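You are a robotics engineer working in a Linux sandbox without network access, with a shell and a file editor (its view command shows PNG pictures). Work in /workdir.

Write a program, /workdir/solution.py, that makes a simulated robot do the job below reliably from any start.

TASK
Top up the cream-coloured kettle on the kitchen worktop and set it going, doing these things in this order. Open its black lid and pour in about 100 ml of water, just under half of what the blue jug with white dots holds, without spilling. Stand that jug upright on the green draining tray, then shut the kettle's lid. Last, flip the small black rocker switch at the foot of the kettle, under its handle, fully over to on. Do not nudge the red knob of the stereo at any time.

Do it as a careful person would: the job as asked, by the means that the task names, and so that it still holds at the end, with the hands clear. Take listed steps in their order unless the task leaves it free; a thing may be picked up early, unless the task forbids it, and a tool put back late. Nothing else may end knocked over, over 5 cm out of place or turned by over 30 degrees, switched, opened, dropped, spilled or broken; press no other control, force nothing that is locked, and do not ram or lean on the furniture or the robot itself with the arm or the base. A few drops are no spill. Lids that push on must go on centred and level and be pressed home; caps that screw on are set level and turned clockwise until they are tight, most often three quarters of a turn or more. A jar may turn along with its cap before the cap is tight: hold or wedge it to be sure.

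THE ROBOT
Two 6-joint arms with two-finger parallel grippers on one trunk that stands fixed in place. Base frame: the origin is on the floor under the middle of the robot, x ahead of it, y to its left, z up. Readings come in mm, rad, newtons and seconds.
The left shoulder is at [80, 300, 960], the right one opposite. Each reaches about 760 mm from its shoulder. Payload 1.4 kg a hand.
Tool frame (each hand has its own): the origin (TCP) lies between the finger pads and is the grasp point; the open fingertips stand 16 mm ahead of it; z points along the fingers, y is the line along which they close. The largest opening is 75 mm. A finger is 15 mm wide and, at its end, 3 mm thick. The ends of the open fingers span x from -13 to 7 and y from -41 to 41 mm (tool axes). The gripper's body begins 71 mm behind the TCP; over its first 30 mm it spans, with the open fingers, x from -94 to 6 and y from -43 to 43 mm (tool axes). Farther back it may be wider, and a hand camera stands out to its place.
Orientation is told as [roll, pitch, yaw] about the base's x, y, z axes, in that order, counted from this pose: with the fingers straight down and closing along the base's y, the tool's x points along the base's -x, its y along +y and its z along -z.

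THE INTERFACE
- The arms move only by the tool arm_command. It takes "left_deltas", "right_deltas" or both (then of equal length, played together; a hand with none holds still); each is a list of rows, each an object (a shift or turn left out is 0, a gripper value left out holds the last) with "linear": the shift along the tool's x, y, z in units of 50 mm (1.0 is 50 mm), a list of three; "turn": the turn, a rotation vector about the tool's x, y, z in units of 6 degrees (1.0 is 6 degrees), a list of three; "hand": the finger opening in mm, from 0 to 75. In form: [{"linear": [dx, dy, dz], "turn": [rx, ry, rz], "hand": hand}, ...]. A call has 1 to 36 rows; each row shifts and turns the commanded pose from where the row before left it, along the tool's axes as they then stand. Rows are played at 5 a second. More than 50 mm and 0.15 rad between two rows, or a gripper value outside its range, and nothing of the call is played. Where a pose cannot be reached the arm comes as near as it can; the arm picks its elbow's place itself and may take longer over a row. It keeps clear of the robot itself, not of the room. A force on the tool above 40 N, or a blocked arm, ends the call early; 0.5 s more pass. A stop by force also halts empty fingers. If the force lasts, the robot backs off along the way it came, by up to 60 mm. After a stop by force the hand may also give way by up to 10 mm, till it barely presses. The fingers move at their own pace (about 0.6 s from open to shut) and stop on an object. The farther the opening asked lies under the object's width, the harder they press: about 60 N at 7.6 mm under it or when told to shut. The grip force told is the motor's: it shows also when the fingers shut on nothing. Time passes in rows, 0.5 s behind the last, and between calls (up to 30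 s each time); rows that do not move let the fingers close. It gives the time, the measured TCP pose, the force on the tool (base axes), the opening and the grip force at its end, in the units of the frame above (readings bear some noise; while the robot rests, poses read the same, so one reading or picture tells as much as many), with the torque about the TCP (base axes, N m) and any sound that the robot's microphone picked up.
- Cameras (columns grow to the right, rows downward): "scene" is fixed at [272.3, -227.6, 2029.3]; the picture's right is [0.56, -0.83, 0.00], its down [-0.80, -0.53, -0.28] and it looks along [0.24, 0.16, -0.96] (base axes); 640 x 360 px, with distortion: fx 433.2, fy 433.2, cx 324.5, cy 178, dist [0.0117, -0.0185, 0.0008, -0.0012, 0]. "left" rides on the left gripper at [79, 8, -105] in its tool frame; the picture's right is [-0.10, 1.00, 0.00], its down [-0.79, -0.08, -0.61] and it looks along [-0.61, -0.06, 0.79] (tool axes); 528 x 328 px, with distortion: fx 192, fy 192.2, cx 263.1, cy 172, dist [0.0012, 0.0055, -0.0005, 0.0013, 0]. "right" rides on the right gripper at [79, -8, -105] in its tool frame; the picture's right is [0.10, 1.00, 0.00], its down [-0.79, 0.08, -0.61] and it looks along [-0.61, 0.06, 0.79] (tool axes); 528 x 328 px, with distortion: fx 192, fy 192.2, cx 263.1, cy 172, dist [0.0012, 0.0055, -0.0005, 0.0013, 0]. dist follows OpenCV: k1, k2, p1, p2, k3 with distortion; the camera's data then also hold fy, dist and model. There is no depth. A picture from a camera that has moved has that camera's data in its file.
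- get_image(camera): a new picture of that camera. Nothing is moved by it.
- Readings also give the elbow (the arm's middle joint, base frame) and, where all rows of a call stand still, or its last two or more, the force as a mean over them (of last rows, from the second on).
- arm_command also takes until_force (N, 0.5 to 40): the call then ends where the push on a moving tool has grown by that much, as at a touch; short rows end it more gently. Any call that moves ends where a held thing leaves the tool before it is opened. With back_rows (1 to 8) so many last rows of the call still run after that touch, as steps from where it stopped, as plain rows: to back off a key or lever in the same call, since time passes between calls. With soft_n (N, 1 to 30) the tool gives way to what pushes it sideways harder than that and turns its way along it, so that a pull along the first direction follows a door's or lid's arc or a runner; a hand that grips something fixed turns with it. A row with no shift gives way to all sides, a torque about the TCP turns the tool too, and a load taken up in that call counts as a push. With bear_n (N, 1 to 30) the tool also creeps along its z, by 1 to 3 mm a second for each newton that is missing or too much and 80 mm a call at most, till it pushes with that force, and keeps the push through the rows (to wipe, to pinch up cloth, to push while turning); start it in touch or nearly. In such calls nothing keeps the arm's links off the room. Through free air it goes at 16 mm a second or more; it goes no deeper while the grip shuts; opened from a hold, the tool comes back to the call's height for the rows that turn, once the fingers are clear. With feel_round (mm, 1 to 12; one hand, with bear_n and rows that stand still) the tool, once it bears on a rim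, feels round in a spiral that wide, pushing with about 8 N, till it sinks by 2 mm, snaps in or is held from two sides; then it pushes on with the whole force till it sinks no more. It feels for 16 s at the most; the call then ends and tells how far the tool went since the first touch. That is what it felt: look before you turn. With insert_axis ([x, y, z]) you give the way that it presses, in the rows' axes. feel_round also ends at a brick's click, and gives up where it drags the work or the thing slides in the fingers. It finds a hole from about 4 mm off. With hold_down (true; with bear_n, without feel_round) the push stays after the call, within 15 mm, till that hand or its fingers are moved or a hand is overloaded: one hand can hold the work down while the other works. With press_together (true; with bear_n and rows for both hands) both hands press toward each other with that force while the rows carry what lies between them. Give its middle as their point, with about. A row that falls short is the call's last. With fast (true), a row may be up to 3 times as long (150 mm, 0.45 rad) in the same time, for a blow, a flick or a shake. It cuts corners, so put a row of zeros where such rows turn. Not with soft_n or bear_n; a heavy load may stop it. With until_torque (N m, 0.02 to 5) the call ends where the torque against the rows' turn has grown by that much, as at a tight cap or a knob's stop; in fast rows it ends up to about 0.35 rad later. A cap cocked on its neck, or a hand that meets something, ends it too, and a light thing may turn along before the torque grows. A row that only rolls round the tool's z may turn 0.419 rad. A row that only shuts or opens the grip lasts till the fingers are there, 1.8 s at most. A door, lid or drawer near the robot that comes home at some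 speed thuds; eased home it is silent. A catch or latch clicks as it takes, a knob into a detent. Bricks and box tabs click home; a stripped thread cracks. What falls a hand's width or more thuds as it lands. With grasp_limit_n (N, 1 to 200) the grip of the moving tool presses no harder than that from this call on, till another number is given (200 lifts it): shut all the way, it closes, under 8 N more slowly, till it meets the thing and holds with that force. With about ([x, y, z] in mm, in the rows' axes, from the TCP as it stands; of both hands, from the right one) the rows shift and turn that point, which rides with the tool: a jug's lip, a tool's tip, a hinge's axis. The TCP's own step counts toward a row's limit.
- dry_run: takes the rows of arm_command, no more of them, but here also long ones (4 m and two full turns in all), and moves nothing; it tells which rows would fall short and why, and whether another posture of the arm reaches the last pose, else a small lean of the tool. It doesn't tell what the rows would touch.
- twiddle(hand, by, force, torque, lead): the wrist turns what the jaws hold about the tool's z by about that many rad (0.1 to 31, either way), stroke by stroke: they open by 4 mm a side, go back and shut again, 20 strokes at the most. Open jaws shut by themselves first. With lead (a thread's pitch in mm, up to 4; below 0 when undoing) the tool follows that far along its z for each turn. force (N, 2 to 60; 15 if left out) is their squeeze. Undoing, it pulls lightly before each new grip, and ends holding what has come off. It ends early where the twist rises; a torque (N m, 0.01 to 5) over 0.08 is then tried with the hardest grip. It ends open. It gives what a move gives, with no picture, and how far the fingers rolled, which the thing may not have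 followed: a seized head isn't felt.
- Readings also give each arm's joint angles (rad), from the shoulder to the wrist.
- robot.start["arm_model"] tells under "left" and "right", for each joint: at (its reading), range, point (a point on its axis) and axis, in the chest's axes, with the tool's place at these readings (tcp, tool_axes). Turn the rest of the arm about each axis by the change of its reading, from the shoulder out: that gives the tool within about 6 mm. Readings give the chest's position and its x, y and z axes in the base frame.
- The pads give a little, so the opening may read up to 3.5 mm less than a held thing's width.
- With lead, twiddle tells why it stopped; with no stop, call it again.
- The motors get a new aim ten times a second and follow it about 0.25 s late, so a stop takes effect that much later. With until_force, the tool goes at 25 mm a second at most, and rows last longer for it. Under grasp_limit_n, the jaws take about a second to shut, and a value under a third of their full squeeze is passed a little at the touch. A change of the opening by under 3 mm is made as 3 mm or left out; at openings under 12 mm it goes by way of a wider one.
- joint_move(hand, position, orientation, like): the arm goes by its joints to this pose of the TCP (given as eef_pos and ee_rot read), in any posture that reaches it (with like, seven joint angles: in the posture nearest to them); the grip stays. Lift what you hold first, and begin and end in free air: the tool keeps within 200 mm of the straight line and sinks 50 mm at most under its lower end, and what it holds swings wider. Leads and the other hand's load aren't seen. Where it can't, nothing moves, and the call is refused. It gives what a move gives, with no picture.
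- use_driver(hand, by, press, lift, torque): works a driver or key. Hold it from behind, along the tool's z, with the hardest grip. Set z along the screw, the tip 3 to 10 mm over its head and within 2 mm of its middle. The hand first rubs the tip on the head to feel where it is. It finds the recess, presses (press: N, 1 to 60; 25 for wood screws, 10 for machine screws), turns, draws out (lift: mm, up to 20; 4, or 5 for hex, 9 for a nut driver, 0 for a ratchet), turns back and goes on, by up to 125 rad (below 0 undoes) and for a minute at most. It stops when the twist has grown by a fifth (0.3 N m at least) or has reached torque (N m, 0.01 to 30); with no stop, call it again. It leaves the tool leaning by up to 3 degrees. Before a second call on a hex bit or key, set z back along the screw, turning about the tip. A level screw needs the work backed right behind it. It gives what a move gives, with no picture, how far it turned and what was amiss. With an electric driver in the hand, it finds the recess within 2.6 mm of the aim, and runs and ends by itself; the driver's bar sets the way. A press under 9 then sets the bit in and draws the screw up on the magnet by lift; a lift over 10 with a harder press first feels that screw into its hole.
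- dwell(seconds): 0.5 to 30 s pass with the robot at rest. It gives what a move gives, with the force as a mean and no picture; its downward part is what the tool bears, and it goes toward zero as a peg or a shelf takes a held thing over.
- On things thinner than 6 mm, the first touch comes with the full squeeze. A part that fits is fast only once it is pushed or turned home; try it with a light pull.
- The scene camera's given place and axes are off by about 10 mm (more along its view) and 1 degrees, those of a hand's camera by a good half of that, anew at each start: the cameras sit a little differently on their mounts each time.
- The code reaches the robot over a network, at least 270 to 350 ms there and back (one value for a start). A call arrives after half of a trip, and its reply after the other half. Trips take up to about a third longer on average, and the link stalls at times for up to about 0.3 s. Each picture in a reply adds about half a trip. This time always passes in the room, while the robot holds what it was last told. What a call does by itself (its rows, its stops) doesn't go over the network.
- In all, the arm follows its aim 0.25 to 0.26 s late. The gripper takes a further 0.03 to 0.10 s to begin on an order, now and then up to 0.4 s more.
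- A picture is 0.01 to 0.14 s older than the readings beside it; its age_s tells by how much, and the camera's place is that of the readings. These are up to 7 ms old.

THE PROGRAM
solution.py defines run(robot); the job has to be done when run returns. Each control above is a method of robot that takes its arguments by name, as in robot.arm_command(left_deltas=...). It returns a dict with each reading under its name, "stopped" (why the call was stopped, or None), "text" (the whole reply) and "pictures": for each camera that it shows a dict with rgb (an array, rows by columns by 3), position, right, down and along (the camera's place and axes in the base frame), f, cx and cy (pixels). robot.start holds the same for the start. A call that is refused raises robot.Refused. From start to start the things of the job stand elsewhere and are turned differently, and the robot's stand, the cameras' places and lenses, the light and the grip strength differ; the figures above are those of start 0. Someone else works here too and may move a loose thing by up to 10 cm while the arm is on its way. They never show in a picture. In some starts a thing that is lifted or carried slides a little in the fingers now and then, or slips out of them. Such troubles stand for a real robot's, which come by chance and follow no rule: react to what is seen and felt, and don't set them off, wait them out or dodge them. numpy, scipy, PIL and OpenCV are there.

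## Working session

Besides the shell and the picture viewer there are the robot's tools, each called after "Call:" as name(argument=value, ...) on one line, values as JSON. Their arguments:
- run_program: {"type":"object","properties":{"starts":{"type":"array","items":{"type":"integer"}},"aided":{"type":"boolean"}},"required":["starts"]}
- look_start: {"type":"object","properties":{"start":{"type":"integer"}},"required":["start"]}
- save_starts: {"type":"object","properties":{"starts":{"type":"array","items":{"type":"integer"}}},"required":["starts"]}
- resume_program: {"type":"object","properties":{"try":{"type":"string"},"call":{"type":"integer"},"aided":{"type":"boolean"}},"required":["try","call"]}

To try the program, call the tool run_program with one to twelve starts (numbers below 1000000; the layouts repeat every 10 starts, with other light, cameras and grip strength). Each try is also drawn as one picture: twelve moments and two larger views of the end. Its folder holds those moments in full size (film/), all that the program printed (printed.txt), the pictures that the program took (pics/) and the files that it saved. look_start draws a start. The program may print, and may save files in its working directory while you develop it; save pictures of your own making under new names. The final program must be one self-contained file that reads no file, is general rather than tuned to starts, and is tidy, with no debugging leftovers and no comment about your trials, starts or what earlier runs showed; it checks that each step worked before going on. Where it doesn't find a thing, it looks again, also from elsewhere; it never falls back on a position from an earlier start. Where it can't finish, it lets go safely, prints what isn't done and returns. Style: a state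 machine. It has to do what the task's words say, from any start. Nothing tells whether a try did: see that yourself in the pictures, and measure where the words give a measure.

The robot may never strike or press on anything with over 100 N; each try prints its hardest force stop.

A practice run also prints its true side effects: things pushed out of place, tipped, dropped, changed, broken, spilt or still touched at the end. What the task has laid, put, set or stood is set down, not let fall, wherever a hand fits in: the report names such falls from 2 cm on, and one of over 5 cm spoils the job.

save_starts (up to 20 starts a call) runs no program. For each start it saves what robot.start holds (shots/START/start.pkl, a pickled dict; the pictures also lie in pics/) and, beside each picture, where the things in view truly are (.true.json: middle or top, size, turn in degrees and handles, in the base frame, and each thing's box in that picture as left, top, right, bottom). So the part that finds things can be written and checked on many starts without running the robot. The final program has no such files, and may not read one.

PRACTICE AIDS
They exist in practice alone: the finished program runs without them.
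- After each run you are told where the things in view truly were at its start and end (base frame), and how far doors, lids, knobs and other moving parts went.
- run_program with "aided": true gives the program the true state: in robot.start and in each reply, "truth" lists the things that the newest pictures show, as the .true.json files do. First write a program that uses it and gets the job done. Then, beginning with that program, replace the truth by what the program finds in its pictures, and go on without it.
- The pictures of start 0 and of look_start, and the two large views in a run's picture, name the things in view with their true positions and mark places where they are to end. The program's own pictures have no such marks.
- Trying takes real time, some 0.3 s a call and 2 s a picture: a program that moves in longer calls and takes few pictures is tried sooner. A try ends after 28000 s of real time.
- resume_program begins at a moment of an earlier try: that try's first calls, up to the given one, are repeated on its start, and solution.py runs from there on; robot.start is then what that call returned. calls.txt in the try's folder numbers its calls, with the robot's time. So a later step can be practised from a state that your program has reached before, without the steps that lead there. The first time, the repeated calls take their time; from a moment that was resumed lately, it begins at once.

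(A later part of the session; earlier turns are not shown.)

```bash
cd /workdir && cat src/c_hand.py src/d_arm.py
```

```text
# ------------------------------------------------------------------ the hand's own shape and its camera

ROLL_AXIS = vec(-44, 0, 0)      # a point on the last joint's axis, in tool axes


def finger_outline(opening):
    """What a hand's camera sees of its finger ends, in tool axes."""
    half, rows = opening / 2, []
    for side in (-1, 1):
        flip = vec(1, side, 1)
        for corners, count, inward in (
                ([(5.3, 2.5, 11.8), (5.3, 4, 2.8), (5.3, 5.5, -5.2), (5.3, 6.8, -12.2), (5.3, 13.2, -27.2),
                  (5.3, 20.4, -44.2)], 20, (0, -3, 0)),
                ([(-8.4, 0, 13.8), (-15.2, 0, 5.8), (-21.5, 0, -2.2), (-26.5, 0, -10.2), (-31.6, 0, -18.2)],
                 16, (3, 3, 0)),
                ([(4.3, -0.9, 13.8), (-8.4, 0, 13.8)], 5, (0, 3, 0)),
                ([(5.3, 0.3, 13.8), (5.3, 2.2, 13.8)], 4, (0, 0, -3))):
            points = (polyline(corners, count) + [0, half, 0]) * flip
            rows.append(edge(points, points + flip * inward, DARK))
    return np.vstack(rows)


def hand_hulls(opening):
    """The fingers and their rail as convex pieces, in tool axes."""
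    finger = [(6, 0, 15), (-9, 0, 15), (6, 3, 15), (-9, 3, 15), (6, 0, -65), (-80, 0, -65), (-80, 0, -52),
              (6, 27, -65), (6, 25, -50), (-80, 27, -55)]
    return [grid((-94, 7), (-45, 45), (-60, -72))] + [
        (np.array(finger) + [0, opening / 2, 0]) * [1, side, 1] for side in (-1, 1)]


def calibrate_mount(view, opening):
    """Where a hand's camera really sits, from its picture of the fingers; the view is in tool axes."""
    rows, steps = finger_outline(opening), np.arange(-18, 18.1, 2)
    shifts = grid(steps, steps, steps)
    score = search_outline(view, view.light, rows, shifts, 0.15, 1.5) - 0.005 * (shifts ** 2).sum(1)

    def error(n):
        return Pose(n[:3]) @ Pose().turned(turn(np.radians(n[3:])), view.camera.p)

    numbers, share, _ = fit_outline(view, view.light, lambda n: placed(error(n), rows),
                                    np.r_[shifts[score.argmax()], 0, 0, 0], [5, 5, 5, 0.3, 0.3, 0.3], 0.08,
                                    (4, 3, 2, 2))
    return error(numbers).inv() @ view.camera, share


def flex_pose(rotvec):
    """The true tool in the read tool's axes: mostly an error of the last joint."""
    rolled = Pose().turned(turn([0, 0, rotvec[2]]), ROLL_AXIS)
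    return Pose(rolled.p, turn(rotvec))


# ------------------------------------------------------------------ the arms

MOST_SAG = vec(35, 35, 50, 0.2, 0.2, 0.2)


class Kinematics:
    """One arm's joints, for telling beforehand what it can reach."""

    JOINTS = [0, 1, 3, 4, 5, 6]

    def __init__(self, start, hand):
        model = start["arm_model"][hand]
        chest = Pose(start["chest position"], np.transpose(start["chest axes"]))
        self.at, self.limits, point, axis = (np.array(model[k], float)[self.JOINTS]
                                             for k in ("at", "range", "point", "axis"))
        self.points, self.axes = chest(point), unit(axis @ chest.R.T)
        self.tool = chest @ Pose(model["tcp"], turn(rotvec_of(np.transpose(model["tool_axes"]))))

    def forward(self, angles):
        link, points, axes = Pose(), [], []
        for point, axis, angle in zip(self.points, self.axes, angles - self.at):
            points.append(link(point))
            axes.append(link.R @ axis)
            link = link @ Pose().turned(turn(axis * angle), point)
        return link @ self.tool, np.array(points), np.array(axes)

    def solve(self, goal, angles=(0, 0.6, 1.4, 0, 1.57, 0)):
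        """Joint angles for a pose, or None where it is out of reach."""
        angles = np.array(angles, float)
        for _ in range(40):
            tool, points, axes = self.forward(angles)
            error = np.r_[(goal.p - tool.p) / 200, rotvec_of(goal.R @ tool.R.T)]
            if np.linalg.norm(error) < 2e-3:
                return angles
            jacobian = np.vstack([np.cross(axes, tool.p - points).T / 200, axes.T])
            step = np.linalg.solve(jacobian.T @ jacobian + 1e-3 * np.eye(6), jacobian.T @ error)
            angles = np.clip(angles + step * min(1, 0.4 / np.abs(step).max()), *self.limits.T)
        return None


class Trouble(Exception):
    """A step has not worked."""


class Arm:
    """One arm. Its poses are those of the real tool: the readings, put right by what its camera sees."""

    def __init__(self, robot, name):
        self.robot, self.name = robot, name
        self.kinematics = Kinematics(robot.start, name)
        self.take_readings(robot.start)
        self.command = self.read
        self.flex, self.flex_known = np.zeros(3), False
        self.sag = np.zeros(6)          # what the command has to be ahead of the reading: mm and rad, base axes
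        view = View(robot.start["pictures"][name])
        view.camera = self.nominal_mount = self.read.inv() @ view.camera
        self.mount = calibrate_mount(view, self.opening)[0]

    def take_readings(self, reply):
        turned = Rotation.from_euler("xyz", reply[self.name + "_ee_rot"]).as_matrix()
        self.read = Pose(reply[self.name + "_eef_pos"], turned @ TOOL_DOWN)
        self.opening = reply[self.name + "_opening"]

    @property
    def pose(self):
        return self.read @ flex_pose(self.flex)

    def command_for(self, goal):
        read = goal @ flex_pose(self.flex).inv()
        return Pose(read.p + self.sag[:3], turn(self.sag[3:]) @ read.R)

    def send(self, rows, **options):
        for i in range(0, len(rows), 36):
            try:
                reply = self.robot.arm_command(**{self.name + "_deltas": rows[i:i + 36]}, **options)
            except self.robot.Refused as refusal:
                self.command = self.read
                raise Trouble(f"the {self.name} arm refused a move: {refusal}")
            self.take_readings(reply)
            if reply["stopped"]:
                self.command, self.sag = self.read, np.zeros(6)
                raise Trouble(f"the {self.name} arm was stopped: {reply['stopped']}")

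    def move(self, *goals, speed=150, rate=35, rest=0):
        """Lead the tool through some poses in one smooth run, at mm and degrees a second."""
        corners = [self.command] + [self.command_for(goal) for goal in goals]
        gaps = np.array([a.gap(b) for a, b in zip(corners, corners[1:])])
        times = np.r_[0, np.cumsum((gaps / [speed, rate]).max(1) + 1e-6)]
        count = int(times[-1] * 5) + 3
        pace = np.minimum(np.minimum(np.arange(count) + 1, count - np.arange(count)), 3)
        rows = []
        for at in np.interp(np.cumsum(pace) / pace.sum() * times[-1], times, np.arange(len(corners))):
            i = min(int(at), len(goals) - 1)
            pose = corners[i].toward(corners[i + 1], at - i)
            step, self.command = self.command.inv() @ pose, pose
            rows.append({"linear": (step.p / 50).tolist(), "turn": (rotvec_of(step.R) / np.radians(6)).tolist()})
        self.send(rows + [{}] * rest)

    def settle(self, goal, within=1.5, tries=4):
        """Make up for the joints' give till the tool stands at the goal; gives the distance left."""
        for _ in range(tries):
            distance, angle = self.pose.gap(goal)
            if distance < within and angle < 0.5 * within:
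                break
            self.sag += 0.8 * np.r_[goal.p - self.pose.p, rotvec_of(goal.R @ self.pose.R.T)]
            self.sag = np.clip(self.sag, -MOST_SAG, MOST_SAG)
            self.move(goal, speed=40, rate=10)
        return self.pose.gap(goal)[0]

    def reach(self, *goals, within=1.5, **pace):
        self.move(*goals, **pace)
        if self.settle(goals[-1], within) > within + 8:
            raise Trouble(f"the {self.name} hand does not get where it should")

    def fingers(self, opening, force=200):
        self.send([{"hand": opening}] * (2 if force == 200 else 5), grasp_limit_n=force)
        return self.opening

    def look(self):
        """A picture from the hand's camera; the room's straight edges in it tell how the hand is really turned."""
        view = View(self.robot.get_image(camera=self.name)["pictures"][self.name])
        self.read = view.camera @ self.nominal_mount.inv()
        view.camera = self.pose @ self.mount
        for hull in hand_hulls(self.opening):
            view.cover(self.pose(hull))
        rotation, doubt = room_tilt(view, self.pose.R, vec(1.5, 1.5, 1.5) if self.flex_known else vec(2, 2, 4))
        if doubt < 0.6 and (not self.flex_known or np.linalg.norm(rotvec_of(rotation)) < np.radians(4)):
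            self.flex, self.flex_known = rotvec_of(self.read.R.T @ rotation @ self.pose.R), True
        view.camera = self.pose @ self.mount
        return view
```

```bash
cd /workdir && cat src/e_things.py src/f_room.py
```

```text
# ------------------------------------------------------------------ the things and how they look

WORKTOP = 830.0

# The kettle's frame: origin on the worktop under its axis, x toward its handle.
KETTLE_BODY = [(79.6, 31.3), (70.7, 121), (59.8, 211)]
KETTLE_HANDLE = np.array([(76, 0, 193), (105.5, 0, 194), (121.5, 0, 176), (127, 0, 80), (114, 0, 62), (86, 0, 52.6)])
KETTLE_RIM = 212.0
HINGE, KNOB, LID_OPEN = vec(62, 0, 214), vec(-12.4, 0, 234.5), 82.0
SWITCH, SWITCH_PIVOT, SWITCH_ON = standing(0, 0, 0, -60), vec(72.5, 0, 38), 14.0

# The jug's frame: origin in the middle of its foot, x toward its handle.
JUG_BODY = [(29.5, 0), (34.5, 10), (35, 25), (35, 45), (33.8, 65), (30.8, 90)]
JUG_HANDLE = np.array([(35.5, 0, 78), (49, 0, 77.5), (62.3, 0, 75.8), (72, 0, 68), (75, 0, 57), (75, 0, 45),
                       (71, 0, 35), (61, 0, 28.6), (49, 0, 26), (37, 0, 24)])
JUG_BAR, JUG_LIP, JUG_HEIGHT, JUG_WALL, JUG_FLOOR = 75.0, 30.8, 90.0, 3.0, 4.0


def lid_pose(angle):
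    return Pose().turned(about([0, 1, 0], angle), HINGE)


def switch_pose(angle):
    return SWITCH @ Pose().turned(about([0, 1, 0], angle), SWITCH_PIVOT)


def seen_from(view, pose, outline, *details):
    """A thing's outline in the room, as the view's camera sees it."""
    return placed(pose, outline(pose.inv()(view.camera.p), *details))


def kettle_outline(eye, round_parts_only=False):
    def wall(z):
        return np.interp(z, *np.array(KETTLE_BODY).T[::-1])

    near = bearing(eye) + np.linspace(-65, 65, 22)
    foot, top, base = ring(*KETTLE_BODY[0], near), ring(*KETTLE_BODY[-1], near), ring(89.6, 0, near)
    rows = [flanks([(wall(z), z) for z in (34, 120, 170)], 14, eye, ANY), edge(foot, foot + 5 * UP, BRIGHT),
            edge(top, top - 5 * UP, BRIGHT, np.abs(wrap(near)) < 135), edge(base, base + 5 * UP, DARK)[::2],
            flanks([(89.6, 2), (89, 20)], 3, eye, DARK)]
    if not round_parts_only:
        handle = tube(KETTLE_HANDLE, 10.5, 20, eye, DARK)
        handle[:, 10] *= ~overlaps(handle, eye, KETTLE_BODY, 1)
        gauge = standing(0, 0, 0, -102)([(wall(z) - 0.7, y, z) for y, z in
                                         ((-12, 49), (-12, 159), (12, 159), (12, 49), (-12, 49))])
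        rows += [handle] + [edge(polyline(gauge[i:i + 2], count), gauge[:4].mean(0), DARK,
                                 abs(wrap(bearing(eye) + 102)) < 55) for i, count in enumerate((10, 4, 10, 4))]
    return np.vstack(rows)


def lid_outline(eye):
    around = np.arange(0, 360, 15)
    dome = np.vstack([ring(r, z, around) for r, z in ((54, 212), (54, 215), (46, 217.5), (27, 220))]) + [7, 0, 0]
    head = np.vstack([ring(r, z, around) for r, z in ((8, -4.7), (11, -1.4), (11, 1.4), (8, 4.7))]) + KNOB
    rows = np.vstack([silhouette(dome, 40, eye, DARK), silhouette(head, 20, eye, DARK)])
    rows[:, 10] = rows[:, 2] > 214
    return rows


def switch_outline(eye):
    rows = silhouette(grid((93, 126), (-8.7, 8.7), (36, 40.6)), 36, eye, DARK)
    rows[:, 10] = rows[:, 0] > 97
    return rows


def jug_outline(eye, round_parts_only=False):
    arc = bearing(eye) + np.linspace(-68, 68, 12)
    rows = [flanks(JUG_BODY, 15, eye, BRIGHT)]
    for (radius, z), far in ((JUG_BODY[0], eye[2] < 0), (JUG_BODY[-1], eye[2] > JUG_HEIGHT)):
        rows.append(edge(ring(radius, z, arc + 180 * far), (0, 0, 45), BRIGHT))
    if not round_parts_only:
        handle = tube(JUG_HANDLE, 6, 27, eye, BRIGHT)
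        handle[:, 10] *= ~(overlaps(handle, eye, JUG_BODY, 1) | overlaps(handle, eye, JUG_BODY, -1))
        rows.append(handle)
    return np.vstack(rows)


def locate(view, image, contrast, outline, around, span, yaw_span):
    """Find an upright thing within span mm and yaw_span degrees of a pose; gives its pose and the fit's share."""
    step = max(2.5, np.linalg.norm(around.p - view.camera.p) / 70)
    tiles = np.ceil(span / 50)
    steps = np.arange(-span / tiles, span / tiles + step, step)
    centres = (2 * np.arange(tiles) + 1 - tiles) * span / tiles
    shifts = grid(steps, steps, np.arange(-1, 1.01, step / 14) * (18 if span > 40 else 12))
    best = (-np.inf, around)
    for centre in grid(centres, centres, [0]):
        pose = around.shifted(centre)
        score = search_outline(view, image, seen_from(view, pose, outline, span > 40), shifts, 2 * contrast, 2.0)
        score -= 4 * ((shifts + centre) ** 2).sum(1) / span ** 2 * (span <= 40)
        if score.max() > best[0]:
            best = (score.max(), pose.shifted(shifts[score.argmax()]))

    def pose_of(n):
        return Pose().turned(turn(np.radians(n[4:])), view.camera.p) @ standing(*n[:4])

    def fit(numbers, yaw_sigma, round_parts_only):
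        return fit_outline(view, image, lambda n: seen_from(view, pose_of(n), outline, round_parts_only),
                           numbers, [8, 8, 8, yaw_sigma, 0.3, 0.3, 0.3], contrast, (6, 4, 3, 2, 2))

    numbers = np.r_[best[1].p, around.yaw, 0, 0, 0]
    if yaw_span > 8:
        numbers = fit(numbers, 0.1, True)[0]
        yaws = np.arange(-yaw_span, yaw_span + 1, 3.0)
        scores = [search_outline(view, image, seen_from(view, pose_of(numbers) @ standing(0, 0, 0, yaw), outline),
                                 np.zeros((1, 3)), 2 * contrast, 1.5)[0] for yaw in yaws]
        numbers[3] += yaws[np.argmax(scores - 2 * (yaws / yaw_span) ** 2)]
    numbers, share, _ = fit(numbers, 3, False)
    return standing(*pose_of(numbers).p, numbers[3]), share


def find_kettle(view, around, span, yaw_span):
    return locate(view, view.light, 0.08, kettle_outline, around, span, yaw_span)


def find_jug(view, around, span, yaw_span):
    return locate(view, view.blue, 0.12, jug_outline, around, span, yaw_span)


def find_held_jug(view, expected):
    """The pose of the jug in the fingers, where it may have slid or tipped, and the fit's share."""
    def pose_of(n):
        return expected @ Pose(n[:3]) @ Pose().turned(turn(np.radians(n[3:])), vec(JUG_BAR, 0, 58))

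    steps = np.arange(-12, 12.1, 2)
    shifts = grid(steps, (-4, -2, 0, 2, 4), steps)
    best = (-np.inf, None)
    for pitch in range(-24, 25, 6):
        rows = seen_from(view, pose_of(vec(0, 0, 0, 0, pitch, 0)), jug_outline)
        score = search_outline(view, view.blue, rows, shifts @ expected.R.T, 0.24, 2.0)
        score -= 0.02 * (shifts ** 2).sum(1) + 0.1 * abs(pitch)
        if score.max() > best[0]:
            best = (score.max(), np.r_[shifts[score.argmax()], 0, pitch, 0])
    numbers, share, _ = fit_outline(view, view.blue, lambda n: seen_from(view, pose_of(n), jug_outline), best[1],
                                    [4, 1.5, 4, 1.5, 3, 3], 0.12, (6, 4, 3, 2, 2))
    return pose_of(numbers), share


def find_angle(view, kettle, pose_at, outline, angles):
    """The angle at which a hinged part of the kettle is seen, and the share of its outline that bears it out."""
    scores = []
    for angle in angles:
        rows = seen_from(view, kettle @ pose_at(angle), outline)
        score = search_outline(view, view.light, rows, grid((-1, 0, 1), (-1, 0, 1), [0]), 0.1, 1.0)
        scores.append(score.max() / max(rows[:, 10].sum(), 1))
    return angles[np.argmax(scores)], max(scores)


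def inner_radius(z):
    return np.interp(z, *np.array(JUG_BODY).T[::-1]) - JUG_WALL


def volume_under(point, up):
    """The ml that the jug holds under a level through a point; both in the jug's frame."""
    z = np.arange(JUG_FLOOR + 0.25, JUG_HEIGHT, 0.5)
    radius = inner_radius(z)
    edge_at = np.clip((point @ up - z * up[2]) / max(np.hypot(up[0], up[1]), 1e-6) / radius, -1, 1)
    return np.sum(radius ** 2 * (np.arccos(-edge_at) + edge_at * np.sqrt(1 - edge_at ** 2))) * 0.5 / 1000


def volume_kept(tilt):
    """The ml that stay in the jug at a tilt in degrees."""
    return volume_under(vec(JUG_LIP - JUG_WALL, 0, JUG_HEIGHT), about([0, 1, 0], -tilt) @ UP)


def tilt_keeping(volume):
    tilts = np.arange(90.0, -1, -1)
    return np.interp(volume, [volume_kept(tilt) for tilt in tilts], tilts)


def water_level(view, jug):
    """The height of the waterline on the jug's far wall, where blue turns to grey, and the size of that step."""
    eye = jug.inv()(view.camera.p)
    z = np.arange(10, JUG_HEIGHT - 3, 0.5)
    wall = ring(inner_radius(z)[:, None], z[:, None], bearing(eye) + 180 + np.arange(-44, 45, 4))
    at_mouth = wall + (eye - wall) * (JUG_HEIGHT - wall[..., 2:]) / (eye[2] - wall[..., 2:])
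    pixels = view.project(jug(wall))
    seen = (np.linalg.norm(at_mouth[..., :2], axis=-1) < JUG_LIP - JUG_WALL - 1.5) & view.shows(pixels)
    blueness = view.sample(view.blue / (view.light ** 2 + 0.05), pixels)
    both = seen[8:] & seen[:-8]
    step = ((blueness[8:] - blueness[:-8]) * both).sum(1) / np.maximum(both.sum(1), 10)
    view.unwrapped = (blueness, view.sample(view.rgb, pixels), seen, step)
    peak = step.argmax()
    weight = np.maximum(step - 0.6 * step[peak], 0) * (np.abs(np.arange(len(step)) - peak) <= 6)
    return np.sum(weight * z[4:-4]) / max(weight.sum(), 1e-9), step[peak]


class TrayMap:
    """Where the green tray lies, as cells of the worktop."""

    CELL = 5.0
    XS, YS = np.arange(350, 950, CELL), np.arange(-750, 450, CELL)

    def __init__(self, view):
        cells = grid(self.XS, self.YS, [WORKTOP + 15]).reshape(len(self.XS), len(self.YS), 3)
        pixels = view.project(cells)
        green = (view.sample(view.green, pixels) > 0.12) & view.shows(pixels)
        green = cv2.morphologyEx(green.astype(np.uint8), cv2.MORPH_OPEN, np.ones((5, 5)))
        count, labels, stats, _ = cv2.connectedComponentsWithStats(green)
        self.mask = np.zeros_like(green)
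        if count > 1:
            patch = np.argwhere(labels == 1 + stats[1:, cv2.CC_STAT_AREA].argmax())
            cv2.fillConvexPoly(self.mask, cv2.convexHull(patch[:, ::-1].astype(np.int32)), 1)
        self.area = self.mask.sum() * self.CELL ** 2
        self.distances = self.CELL * (cv2.distanceTransform(1 - self.mask, cv2.DIST_L2, 5)
                                      - cv2.distanceTransform(self.mask, cv2.DIST_L2, 5))

    def distance(self, points):
        """How far points lie outside the tray's edge, seen from above; below zero inside."""
        i, j = (np.clip(np.round((points[..., k] - axis[0]) / self.CELL).astype(int), 0, len(axis) - 1)
                for k, axis in enumerate((self.XS, self.YS)))
        return self.distances[i, j]
# ------------------------------------------------------------------ keeping clear

def hand_points(opening):
    """Points on the outside of a hand and its camera, in tool axes."""
    half = opening / 2
    lines = [((6, half + 3, 15), (6, half + 27, -65)), ((-8, half + 3, 15), (-94, half + 27, -55)),
             ((-8, half, 15), (-94, half, -55)), ((-94, 43, -60), (-94, 43, -101)), ((-94, 0, -65), (-94, 43, -65)),
             ((-94, 43, -71), (6, 43, -71)), ((-94, 43, -101), (6, 43, -101))]
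    return np.vstack([np.linspace(*line, 6) * [1, side, 1] for line in lines for side in (-1, 1)]
                     + [ring(34, z, np.arange(0, 360, 45)) + ROLL_AXIS for z in range(-130, -251, -30)]
                     + [grid((70, 96), (-22, 22), (-125, -98)), np.linspace((0, 0, -125), (83, 0, -125), 5)])


JUG_POINTS = np.vstack([ring(r, z, np.arange(0, 360, 30)) for r, z in JUG_BODY])


def off_box(points, low, high):
    beyond = np.maximum(low - points, points - high)
    return np.linalg.norm(np.maximum(beyond, 0), axis=-1) + np.minimum(beyond.max(-1), 0)


def off_drum(points, radius, bottom, top):
    flat = np.c_[np.hypot(points[:, 0], points[:, 1]) - radius, points[:, 2]]
    return off_box(flat, vec(-999, bottom), vec(0, top))


def off_line(points, a, b):
    along = np.clip((points - a) @ (b - a) / np.sum((b - a) ** 2), 0, 1)
    return np.linalg.norm(points - a - along[:, None] * (b - a), axis=1)


def clearance(points, kettle, tray=None):
    """The least gap between points and the kettle with its lid open, the stereo behind it, and the tray."""
    own = kettle.inv()(points)
    lid = lid_pose(LID_OPEN).inv()(own)
    gaps = [off_drum(own, np.interp(own[:, 2], (31, 211), (80, 61)), 0, KETTLE_RIM), off_drum(own, 90, 0, 24),
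            off_line(own, vec(-50, 0, 200), vec(-75, 0, 208)) - 10,
            off_box(SWITCH.inv()(own), vec(70, -9, 33), vec(127, 9, 43)),
            off_drum(lid - [7, 0, 0], 55, 204, 221), off_drum(lid - KNOB, 12, -20, 6),
            off_box(points - kettle.p, vec(108, -80, 0), vec(400, 160, 210)),
            off_box(points - kettle.p, vec(128, -95, 0), vec(400, 165, 400))]
    gaps += [off_line(own, a, b) - 10.5 for a, b in zip(KETTLE_HANDLE, KETTLE_HANDLE[1:])]
    if tray is not None:
        gaps.append(off_box(np.c_[tray.distance(points), own[:, 2]], vec(-999, -99), vec(0, 25)))
    return min(gap.min() for gap in gaps)
```

```bash
cd /workdir && cat src/g_job.py harness.py dev.py
```

```text
# ------------------------------------------------------------------ the job

WANTED_ML, SHORT_ML = 100.0, 10.0
TRAY_FLOOR = 7.0
PARKED = {"left": Pose((320, 340, 1050), aim(0, 60)), "right": Pose((330, -320, 1050), aim(0, 60))}
LOOKOUTS = {"left": [Pose((370, 170, 1070), aim(0, 52)), Pose((370, 60, 1080), aim(5, 55)),
                     Pose((360, 280, 1090), aim(-20, 55))],
            "right": [Pose((380, -220, 1060), aim(12, 54)), Pose((390, -100, 1080), aim(0, 56)),
                      Pose((400, -340, 1060), aim(25, 52))]}


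def backed(pose, distance):
    return pose @ Pose((0, 0, -distance))


def handle_hold(dip, depth=13, height=57, slant=0):
    """The tool on the jug's handle, in the jug's frame, with the TCP depth mm past the bar."""
    return Pose(vec(JUG_BAR, 0, height) + depth * heading(180 + slant), aim(180 + slant, dip))


class Job:
    """A state machine: each state is a method that does one step, checks it and names the next state."""

    def __init__(self, robot):
        self.left, self.right = Arm(robot, "left"), Arm(robot, "right")
        self.kettles = {}               # the kettle's pose as each arm sees it
        self.jug = self.tray = None     # as the right arm sees them
        self.held = None                # the jug in the tool's frame while it is carried
        self.first_ml = self.now_ml = None
        self.pours = 0

    # ---- looking

    def see_kettle(self, arm, view, span=20, yaw_span=8):
        around = self.kettles.get(arm.name, standing(650, 130, WORKTOP + 5, -90))
        kettle, share = find_kettle(view, around, span, yaw_span)
        if share > 0.55:
            self.kettles[arm.name] = kettle
        return share > 0.55

    def see_jug(self, view, span=20, yaw_span=8, around=None):
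        jug, share = find_jug(view, around or self.jug, span, yaw_span)
        if share > 0.42:
            self.jug = jug
        return share > 0.42

    def search_kettle(self, arm):
        for lookout in LOOKOUTS[arm.name]:
            arm.move(lookout)
            if self.see_kettle(arm, arm.look(), 200, 60):
                return
        raise Trouble("the kettle is not seen")

    def search_jug(self):
        for lookout in LOOKOUTS["right"]:
            self.right.move(lookout)
            view = self.right.look()
            self.kettles.setdefault("right", self.kettles["left"])
            self.tray = TrayMap(view)
            if (self.see_kettle(self.right, view, 40) and self.tray.area > 40000
                    and self.see_jug(view, 250, 90, standing(650, -100, self.kettles["right"].p[2], 180))):
                return
        raise Trouble("the jug or the tray is not seen")

    def front_view(self, side=30):
        """The left hand stands before the kettle and looks at all of it."""
        kettle = self.kettles["left"]
        self.left.move(Pose(kettle.p + [-185, side, 225], aim(-side / 3.5, 48)))
        view = self.left.look()
        if not (self.see_kettle(self.left, view) or self.see_kettle(self.left, view, 120, 45)):
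            raise Trouble("the kettle is not where it was")
        return view

    # ---- the lid

    def knob_hold(self, angle):
        return self.kettles["left"] @ lid_pose(angle) @ Pose(KNOB + [0, -2, 1.5], aim(80, 18))

    def lid_angle(self, view):
        return find_angle(view, self.kettles["left"], lid_pose, lid_outline, np.arange(-3, 88.0))

    def swing_lid(self, start, end):
        left = self.left
        left.fingers(55)
        left.reach(backed(self.knob_hold(start), 130), backed(self.knob_hold(start), 65), within=3)
        if not self.see_kettle(left, left.look(), 12):
            raise Trouble("the kettle is not seen before its lid")
        left.reach(backed(self.knob_hold(start), 30), speed=60)
        left.reach(self.knob_hold(start), speed=40)
        if not 17 < left.fingers(0, 25) < 28:
            raise Trouble("the lid's knob is not between the fingers")
        left.move(*(self.knob_hold(angle) for angle in np.linspace(start, end, 12)[1:]), speed=40, rate=22)
        left.fingers(50)
        left.move(backed(self.knob_hold(end), 70), speed=70)
        return self.lid_angle(left.look())

    # ---- the jug

    def gap(self, tool, opening, back=70):
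        """The hand's clearance at a pose and on its way in."""
        points = np.vstack([backed(tool, b)(hand_points(opening)) for b in range(0, back + 1, 10)])
        kettle = self.kettles["right"]
        return min(clearance(points, kettle, self.tray), points[:, 2].min() - kettle.p[2])

    def face_jug(self, hold, opening):
        """Bring the open right hand before the jug's handle and see that the jug is still there."""
        right = self.right
        right.fingers(opening)
        for _ in range(3):
            before = self.jug
            right.reach(backed(self.jug @ hold, 55), within=3)
            view = right.look()
            self.see_kettle(right, view, 10)
            if not self.see_jug(view):
                raise Trouble("the jug is not where it was")
            if self.jug.gap(before)[0] < 12:
                right.reach(backed(self.jug @ hold, 28), speed=60)
                return right.reach(self.jug @ hold, speed=35)
        raise Trouble("the jug is not where it was")

    def see_held_jug(self):
        right = self.right
        view = right.look()
        jug, share = find_held_jug(view, right.pose @ self.held)
        if right.opening < 5 or share < 0.35:
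            self.held = None
            raise Trouble("the jug has left the fingers")
        self.held = right.pose.inv() @ jug
        return jug

    def tool_for(self, jug):
        return jug @ self.held.inv()

    def pick_up(self, hold, height):
        right = self.right
        self.face_jug(hold, 40)
        if not 6 < right.fingers(0) < 18:
            raise Trouble("the jug's handle is not between the fingers")
        self.held = hold.inv()
        lifted = self.jug.shifted(height * UP)
        right.reach(self.tool_for(lifted), within=4, speed=30)
        self.see_held_jug()
        return lifted

    def put_down(self, place):
        right = self.right
        right.reach(self.tool_for(place.shifted(22 * UP)), within=3, speed=50, rate=15)
        self.see_held_jug()
        right.reach(self.tool_for(place.shifted(10 * UP)), within=2, speed=25, rate=10)
        right.move(self.tool_for(place), speed=15)
        right.sag = np.zeros(6)
        right.move(self.tool_for(place.shifted(-2 * UP)), speed=20, rate=5)
        right.fingers(40)
        self.jug, self.held = place, None
        right.move(backed(right.pose, 60), speed=50)

    def station(self):
        """A free place at the front of the worktop, where the hand's camera can hang before the edge."""
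        kettle = self.kettles["right"]
        places = [standing(*kettle.p + [-68, y, 0], 188) for y in range(-200, -139, 10)]
        return max(places, key=lambda place: clearance(
            np.vstack([place(JUG_POINTS), (place @ handle_hold(3))(hand_points(40))]), kettle, self.tray))

    def pouring_pose(self, tilt):
        """The jug over the kettle, tipped to the hand's right with its lip as low as it safely goes."""
        kettle = self.kettles["right"]
        azimuth = bearing(kettle.p - self.right.kinematics.points[1]) - 15
        way = heading(azimuth - 90)
        lip = kettle(vec(-5, 0, KETTLE_RIM + np.interp(tilt, (0, 25, 45, 65, 90), (115, 100, 68, 45, 35)))) - 17 * way
        upright = standing(*lip - JUG_LIP * way - JUG_HEIGHT * UP, azimuth + 180)
        return upright.turned(about(np.cross(UP, way), tilt), lip)

    def tip(self, start, end, rate, rest=0):
        poses = [self.tool_for(self.pouring_pose(tilt)) for tilt in np.linspace(start, end, 7)[1:]]
        self.right.move(*poses, speed=40, rate=rate, rest=rest)

    # ---- the states

    def find_kettle(self):
        self.search_kettle(self.left)
        return "open_lid"

    def open_lid(self):
        self.front_view()
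        angle, share = self.swing_lid(0, LID_OPEN - 1)
        if angle < 72:
            raise Trouble("the lid is not open")
        self.left.move(backed(self.knob_hold(LID_OPEN), 140), PARKED["left"])
        return "find_jug"

    def find_jug(self):
        self.search_jug()
        return "free_handle"

    def free_handle(self):
        """Where the hand has no room to grip the handle squarely, take it from the side and swing it out."""
        right = self.right
        if self.gap(self.jug @ handle_hold(35), 40) > 14:
            return "fetch_jug"
        holds = [handle_hold(dip, -3, height, slant) for dip in (28, 32, 36) for height in (58, 64)
                 for slant in (-45, -35, 25, 35, 45)]
        hold = max(holds, key=lambda h: self.gap(self.jug @ h, 32))
        self.face_jug(hold, 32)
        if not 6 < right.fingers(0, 6) < 26:
            raise Trouble("the jug's handle is not between the fingers")
        swung = self.jug @ standing(0, 0, 0, 28 * np.sign(-hold.R[1, 2]))
        shift = swung(vec(JUG_BAR, 0, 0)) - self.jug(vec(JUG_BAR, 0, 0))
        right.reach((self.jug @ hold).shifted(shift), within=3, speed=20)
        right.fingers(36)
        right.move(backed(right.pose, 55), speed=50)
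        if not self.see_jug(right.look(), 30, 30, swung):
            raise Trouble("the jug is not where it was")
        return "fetch_jug"

    def fetch_jug(self):
        lifted = self.pick_up(handle_hold(35), 38)
        station, kettle = self.station(), self.kettles["right"]
        lane = min(kettle.p[1] - 208, lifted.p[1])
        self.right.move(*(self.tool_for(standing(x, lane, lifted.p[2], yaw)) for x, yaw in
                          ((lifted.p[0] - 15, lifted.yaw), (station.p[0] + 20, station.yaw))), speed=60, rate=15)
        self.put_down(station)
        return "gauge"

    def gauge(self):
        right = self.right
        via = Pose(self.jug.p + [-150, 0, 150], aim(10, 35, -20))
        right.move(via)
        right.fingers(20)
        right.reach(Pose(self.jug.p + [-18, 34, 165], aim(20, 42, -97)), within=5)
        view = right.look()
        if not self.see_jug(view, 30, 30):
            raise Trouble("the jug is not where it was")
        level, step = water_level(view, self.jug)
        right.move(via)
        self.now_ml = volume_under(level * UP, UP)
        self.first_ml = self.first_ml or self.now_ml
        if self.first_ml - self.now_ml > WANTED_ML - SHORT_ML or self.pours >= 3:
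            return "stand_jug"
        return "pour"

    def pour(self):
        right, kettle, station = self.right, self.kettles["right"], self.jug
        self.pick_up(handle_hold(3), 25)
        upright = self.pouring_pose(0)
        way = [standing(*kettle.p + [-110, -170, 90], station.yaw),
               standing(*kettle.p + [-135, -90, 220], upright.yaw),
               standing(*kettle.p + [-125, 0, 240], upright.yaw)]
        right.reach(*map(self.tool_for, way + [upright]), within=3, speed=80, rate=15)
        self.see_held_jug()
        brim, final = tilt_keeping(self.now_ml) - 12, tilt_keeping(self.first_ml - WANTED_ML)
        self.tip(0, brim, 12)
        self.see_held_jug()
        right.settle(self.tool_for(self.pouring_pose(brim)), 2)
        self.pours += 1
        self.tip(brim, final - 4, 4, 5)
        self.see_held_jug()
        right.settle(self.tool_for(self.pouring_pose(final - 4)), 2)
        self.tip(final - 4, final, 3, 15)
        self.see_held_jug()
        self.tip(final, 0, 20)
        right.move(*map(self.tool_for, way[::-1]), speed=80, rate=15)
        self.put_down(station)
        return "gauge"

    def stand_jug(self):
        right = self.right
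        lifted = self.pick_up(handle_hold(36), 50)
        spots = grid(np.arange(540, 681, 10), np.arange(-560, 200, 10), [lifted.p[2] - 50 + TRAY_FLOOR])
        merit = np.minimum(-self.tray.distance(spots), 95) - 0.05 * np.linalg.norm(spots - lifted.p, axis=1)
        place = standing(*spots[merit.argmax()], 180)
        right.move(self.tool_for(place.shifted(45 * UP)), speed=70, rate=15)
        self.put_down(place)
        right.move(backed(right.pose, 60))
        if not self.see_jug(right.look()):
            raise Trouble("the jug does not stand on the tray")
        right.move(PARKED["right"])
        return "shut_lid"

    def shut_lid(self):
        self.front_view()
        self.swing_lid(LID_OPEN, -1)
        self.left.move(backed(self.knob_hold(0), 130))
        self.lid_angle(self.front_view(-50))
        return "switch_on"

    def switch_on(self):
        left = self.left
        view = self.front_view()
        find_angle(view, self.kettles["left"], switch_pose, switch_outline, np.arange(-4, 20.0))
        left.fingers(0, 10)

        def over_switch(height):
            tip = (self.kettles["left"] @ SWITCH)(vec(116, 0, 41 + height))
            return Pose(tip - aim(15, 45) @ vec(6, 0, 15), aim(15, 45))

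        left.reach(backed(over_switch(25), 60), over_switch(25), within=3, speed=100)
        self.see_kettle(left, left.look(), 12)
        left.reach(over_switch(8), speed=30)
        for depth in (-2, -6, -10, -14, -18, -22):
            left.move(over_switch(depth), speed=15)
        left.move(over_switch(25), backed(over_switch(25), 60), speed=50)
        find_angle(self.front_view(), self.kettles["left"], switch_pose, switch_outline, np.arange(-4, 20.0))
        left.move(PARKED["left"])
        return "done"

    def run(self):
        for arm in (self.left, self.right):
            arm.move(PARKED[arm.name])
        state = "find_kettle"
        while state != "done":
            state = getattr(self, state)()


def run(robot):
    Job(robot).run()

# ---- development harness
import pickle as _pk, functools as _ft, traceback as _tb
np.set_printoptions(precision=1,suppress=True,linewidth=220)
_LOG=[];_T={};_J=[None];_NOW={'t':0,'state':''}
class _Spy:
    def __init__(s,r): s.r=r;s.start=r.start;s.Refused=r.Refused;s.n=0
    def _do(s,f,**k):
        r=getattr(s.r,f)(**k);s.n+=1
        if 't' in r:_NOW['t']=r['t']
        _T.update({t['name']:t for t in r.get('truth',[])});_NOW['r']=r
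        ex=[l for l in r['text'].split('\n') if f=='arm_command' and l.strip() and not l.startswith(('left_','right_','chest','t:'))]
        if ex:print('   TEXT',ex)
        return r
    def arm_command(s,**k): return s._do('arm_command',**k)
    def get_image(s,**k): return s._do('get_image',**k)
    def dwell(s,**k): return s._do('dwell',**k)
    def dry_run(s,**k): return s._do('dry_run',**k)
def _fmt(x):
    if isinstance(x,Pose): return f'P({x.p} yaw {x.yaw:.1f} tilt {x.tilt:.1f})'
    if isinstance(x,tuple): return '('+', '.join(map(_fmt,x))+')'
    if isinstance(x,(float,np.floating)): return f'{x:.2f}'
    return str(x)
def _truth(n):
    t=_T.get(n)
    if not t:return ''
    if 'now' in t:return f" TRUE {t['now']}"
    c=vec(*t['centre'])-(31.3 if n=='kettle' else 22.5)*heading(t['yaw']);return f" TRUE {c[:2]} z {t['foot_top_z'][0]} yaw {t['yaw']} tilt {t['tilt']}"
def _trace(n,tn=None):
    f=globals()[n]
    def g(*a,**k):
        r=f(*a,**k);print('  ',n,_fmt(r),_truth(tn(a) if callable(tn) else tn))
        if isinstance(a[0],View): _LOG[-1]['calls'].append((n,r if n!='find_angle' else (r,a[1],a[2].__name__),a[1] if n=='water_level' else None))
        return r
    globals()[n]=g
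_trace('find_kettle','kettle');_trace('find_jug','coffee bean jug');_trace('find_held_jug','coffee bean jug');_trace('water_level')
_trace('find_angle',lambda a:'kettle lid' if a[2] is lid_pose else 'kettle switch')
_look=Arm.look
def _l(s):
    v=_look(s);print(f"  look{len(_LOG)} {s.name} t={_NOW['t']} at",s.pose.p,'flex',np.degrees(s.flex),'open',s.opening)
    _LOG.append(dict(state=_NOW['state'],cam=s.name,pic=_NOW['r']['pictures'][s.name],camera=(v.camera.p,v.camera.R),tool=(s.pose.p,s.pose.R),opening=s.opening,T=dict(_T),calls=[],t=_NOW['t']));return v
Arm.look=_l
_move=Arm.move
def _m(s,*g,**k):
    _move(s,*g,**k)
    if VERBOSE: print(f"    move t={_NOW['t']}",g[-1].p,'err',s.pose.p-g[-1].p,np.degrees(rotvec_of(s.pose.R@g[-1].R.T)),'sag',s.sag[:3],'F',_NOW['r'][s.name+'_ft_force'])
Arm.move=_m
_fing=Arm.fingers
def _f(s,*a):
    r=_fing(s,*a)
    if a[0]==0:print('   shut',r,_NOW['r'][s.name+'_gripper_force'])
    return r
Arm.fingers=_f
def _st(n):
    f=getattr(Job,n)
    def g(s):
        print(f"== {n} t={_NOW['t']}");_NOW['state']=n
        try:r=f(s)
        except Trouble as e: print('   TROUBLE',e);raise
        if n=='gauge':print('   ML',_fmt((s.first_ml,s.now_ml)))
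        return r
    setattr(Job,n,g)
for _n in STATES_TRACED:_st(_n)
def _plain(x):
    if isinstance(x,Pose):return ('P',x.p,x.R)
    if isinstance(x,(tuple,list)):return type(x)(map(_plain,x))
    return x
_run=run
def run(robot):
    sp=_Spy(robot)
    try:_run(sp)
    except Exception:_tb.print_exc()
    print('calls',sp.n,'t',_NOW['t'])
    for e in _LOG:e['calls']=_plain(e['calls'])
    _pk.dump(_LOG,open('log.pkl','wb'))
import glob,pickle,json
for f in sorted(glob.glob('/workdir/src/[a-f]_*.py')): exec(compile(open(f).read(),f,'exec'))
np.set_printoptions(precision=2,suppress=True,linewidth=200)
def start_of(s):
    d=pickle.load(open(f'shots/{s}/start.pkl','rb'));T={}
    for c in ('scene','left','right'):
        for t in json.load(open(f'shots/{s}/pics/000_{c}.true.json'))['things']: T[t['name']]=t
    return d,T
def read_pose(r,h): return Pose(r[h+'_eef_pos'],Rotation.from_euler('xyz',r[h+'_ee_rot']).as_matrix()@TOOL_DOWN)
def draw(view,rows,z=3,size=None,gamma=.65,centre=None,flip=True,col=(0,255,255),extra=None):
    px=view.project(rows[:,:3]);ok=(rows[:,10]>0);sh=view.shows(px)
    inb=ok&(px[:,0]>0)&(px[:,0]<view.width)&(px[:,1]>0)&(px[:,1]<view.height)
    w,h=size or (210,160)
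    c=np.array(centre) if centre is not None else ((px[inb].min(0)+px[inb].max(0))/2 if inb.any() else np.array([264,164]))
    x0,y0=(c-[w/2,h/2]).round().astype(int)
    im=cv2.copyMakeBorder(view.rgb[...,::-1],400,400,400,400,0)[y0+400:y0+400+h,x0+400:x0+400+w]
    im=cv2.resize((255*(im/255.)**gamma).astype(np.uint8),(int(w*z),int(h*z)),interpolation=cv2.INTER_CUBIC)
    for u,s in zip(px[ok],sh[ok]):
        cv2.circle(im,tuple((((u-[x0,y0]+.5)*z-.5)*8).round().astype(int)),10,col if s else (0,0,255),-1,cv2.LINE_AA,3)
    if extra is not None:
        for u in extra: cv2.circle(im,tuple((((u-[x0,y0]+.5)*z-.5)*8).round().astype(int)),10,(255,0,255),-1,cv2.LINE_AA,3)
    return np.ascontiguousarray(im[::-1,::-1]) if flip else im
def tile(ims,cols=3,out='pics/z.png'):
    ims=list(ims)
    while len(ims)%cols: ims.append(ims[0]*0)
    cv2.imwrite(out,np.vstack([np.hstack(ims[i:i+cols]) for i in range(0,len(ims),cols)]))
def label(im,t): cv2.putText(im,str(t),(4,14),0,.45,(0,0,0),3);cv2.putText(im,str(t),(4,14),0,.45,(255,255,255),1);return im
_M={}
def mounts(s):
    if s not in _M:
        d,T=start_of(s);_M[s]={}
        for h in('left','right'):
            v=View(d['pictures'][h]);v.camera=nom=read_pose(d,h).inv()@v.camera
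            _M[s][h]=(nom,calibrate_mount(v,d[h+'_opening'])[0])
    return _M[s]
def views(run,cams=('left','right')):
    out=[]
    for f in sorted(glob.glob(f'runs/{run:03d}_*/log.pkl')):
      s=int(f.split('start')[1].split('/')[0]);run_flex={}
      for rec in pickle.load(open(f,'rb')):
        n,c,r=rec[:3];st=rec[3] if len(rec)>3 else {}
        if c not in cams:continue
        v=View(r['pictures'][c]);v.cam=c;v.T={t['name']:t for t in r.get('truth',[])};v.state=st;v.s=s;v.run=run;v.name=n
        if c!='scene':
            nom,true=mounts(s)[c];tool=v.camera@nom.inv();v.read=tool;v.camera=tool@true
            for P in hand_hulls(st.get(c+'_opening',75)):v.cover(tool(P))
            f0=run_flex.get(c);g=tool@flex_pose(np.zeros(3) if f0 is None else f0);v.camera=g@true
            Q,sd=room_tilt(v,g.R,vec(2,2,4) if f0 is None else vec(1.5,1.5,1.5));v.sd=sd;v.flex=rotvec_of(tool.R.T@Q@g.R)
            run_flex[c]=v.flex if f0 is None else .7*f0+.3*v.flex
            v.tool=tool@flex_pose(v.flex);v.camera=v.tool@true
        out.append(v)
    return out
```

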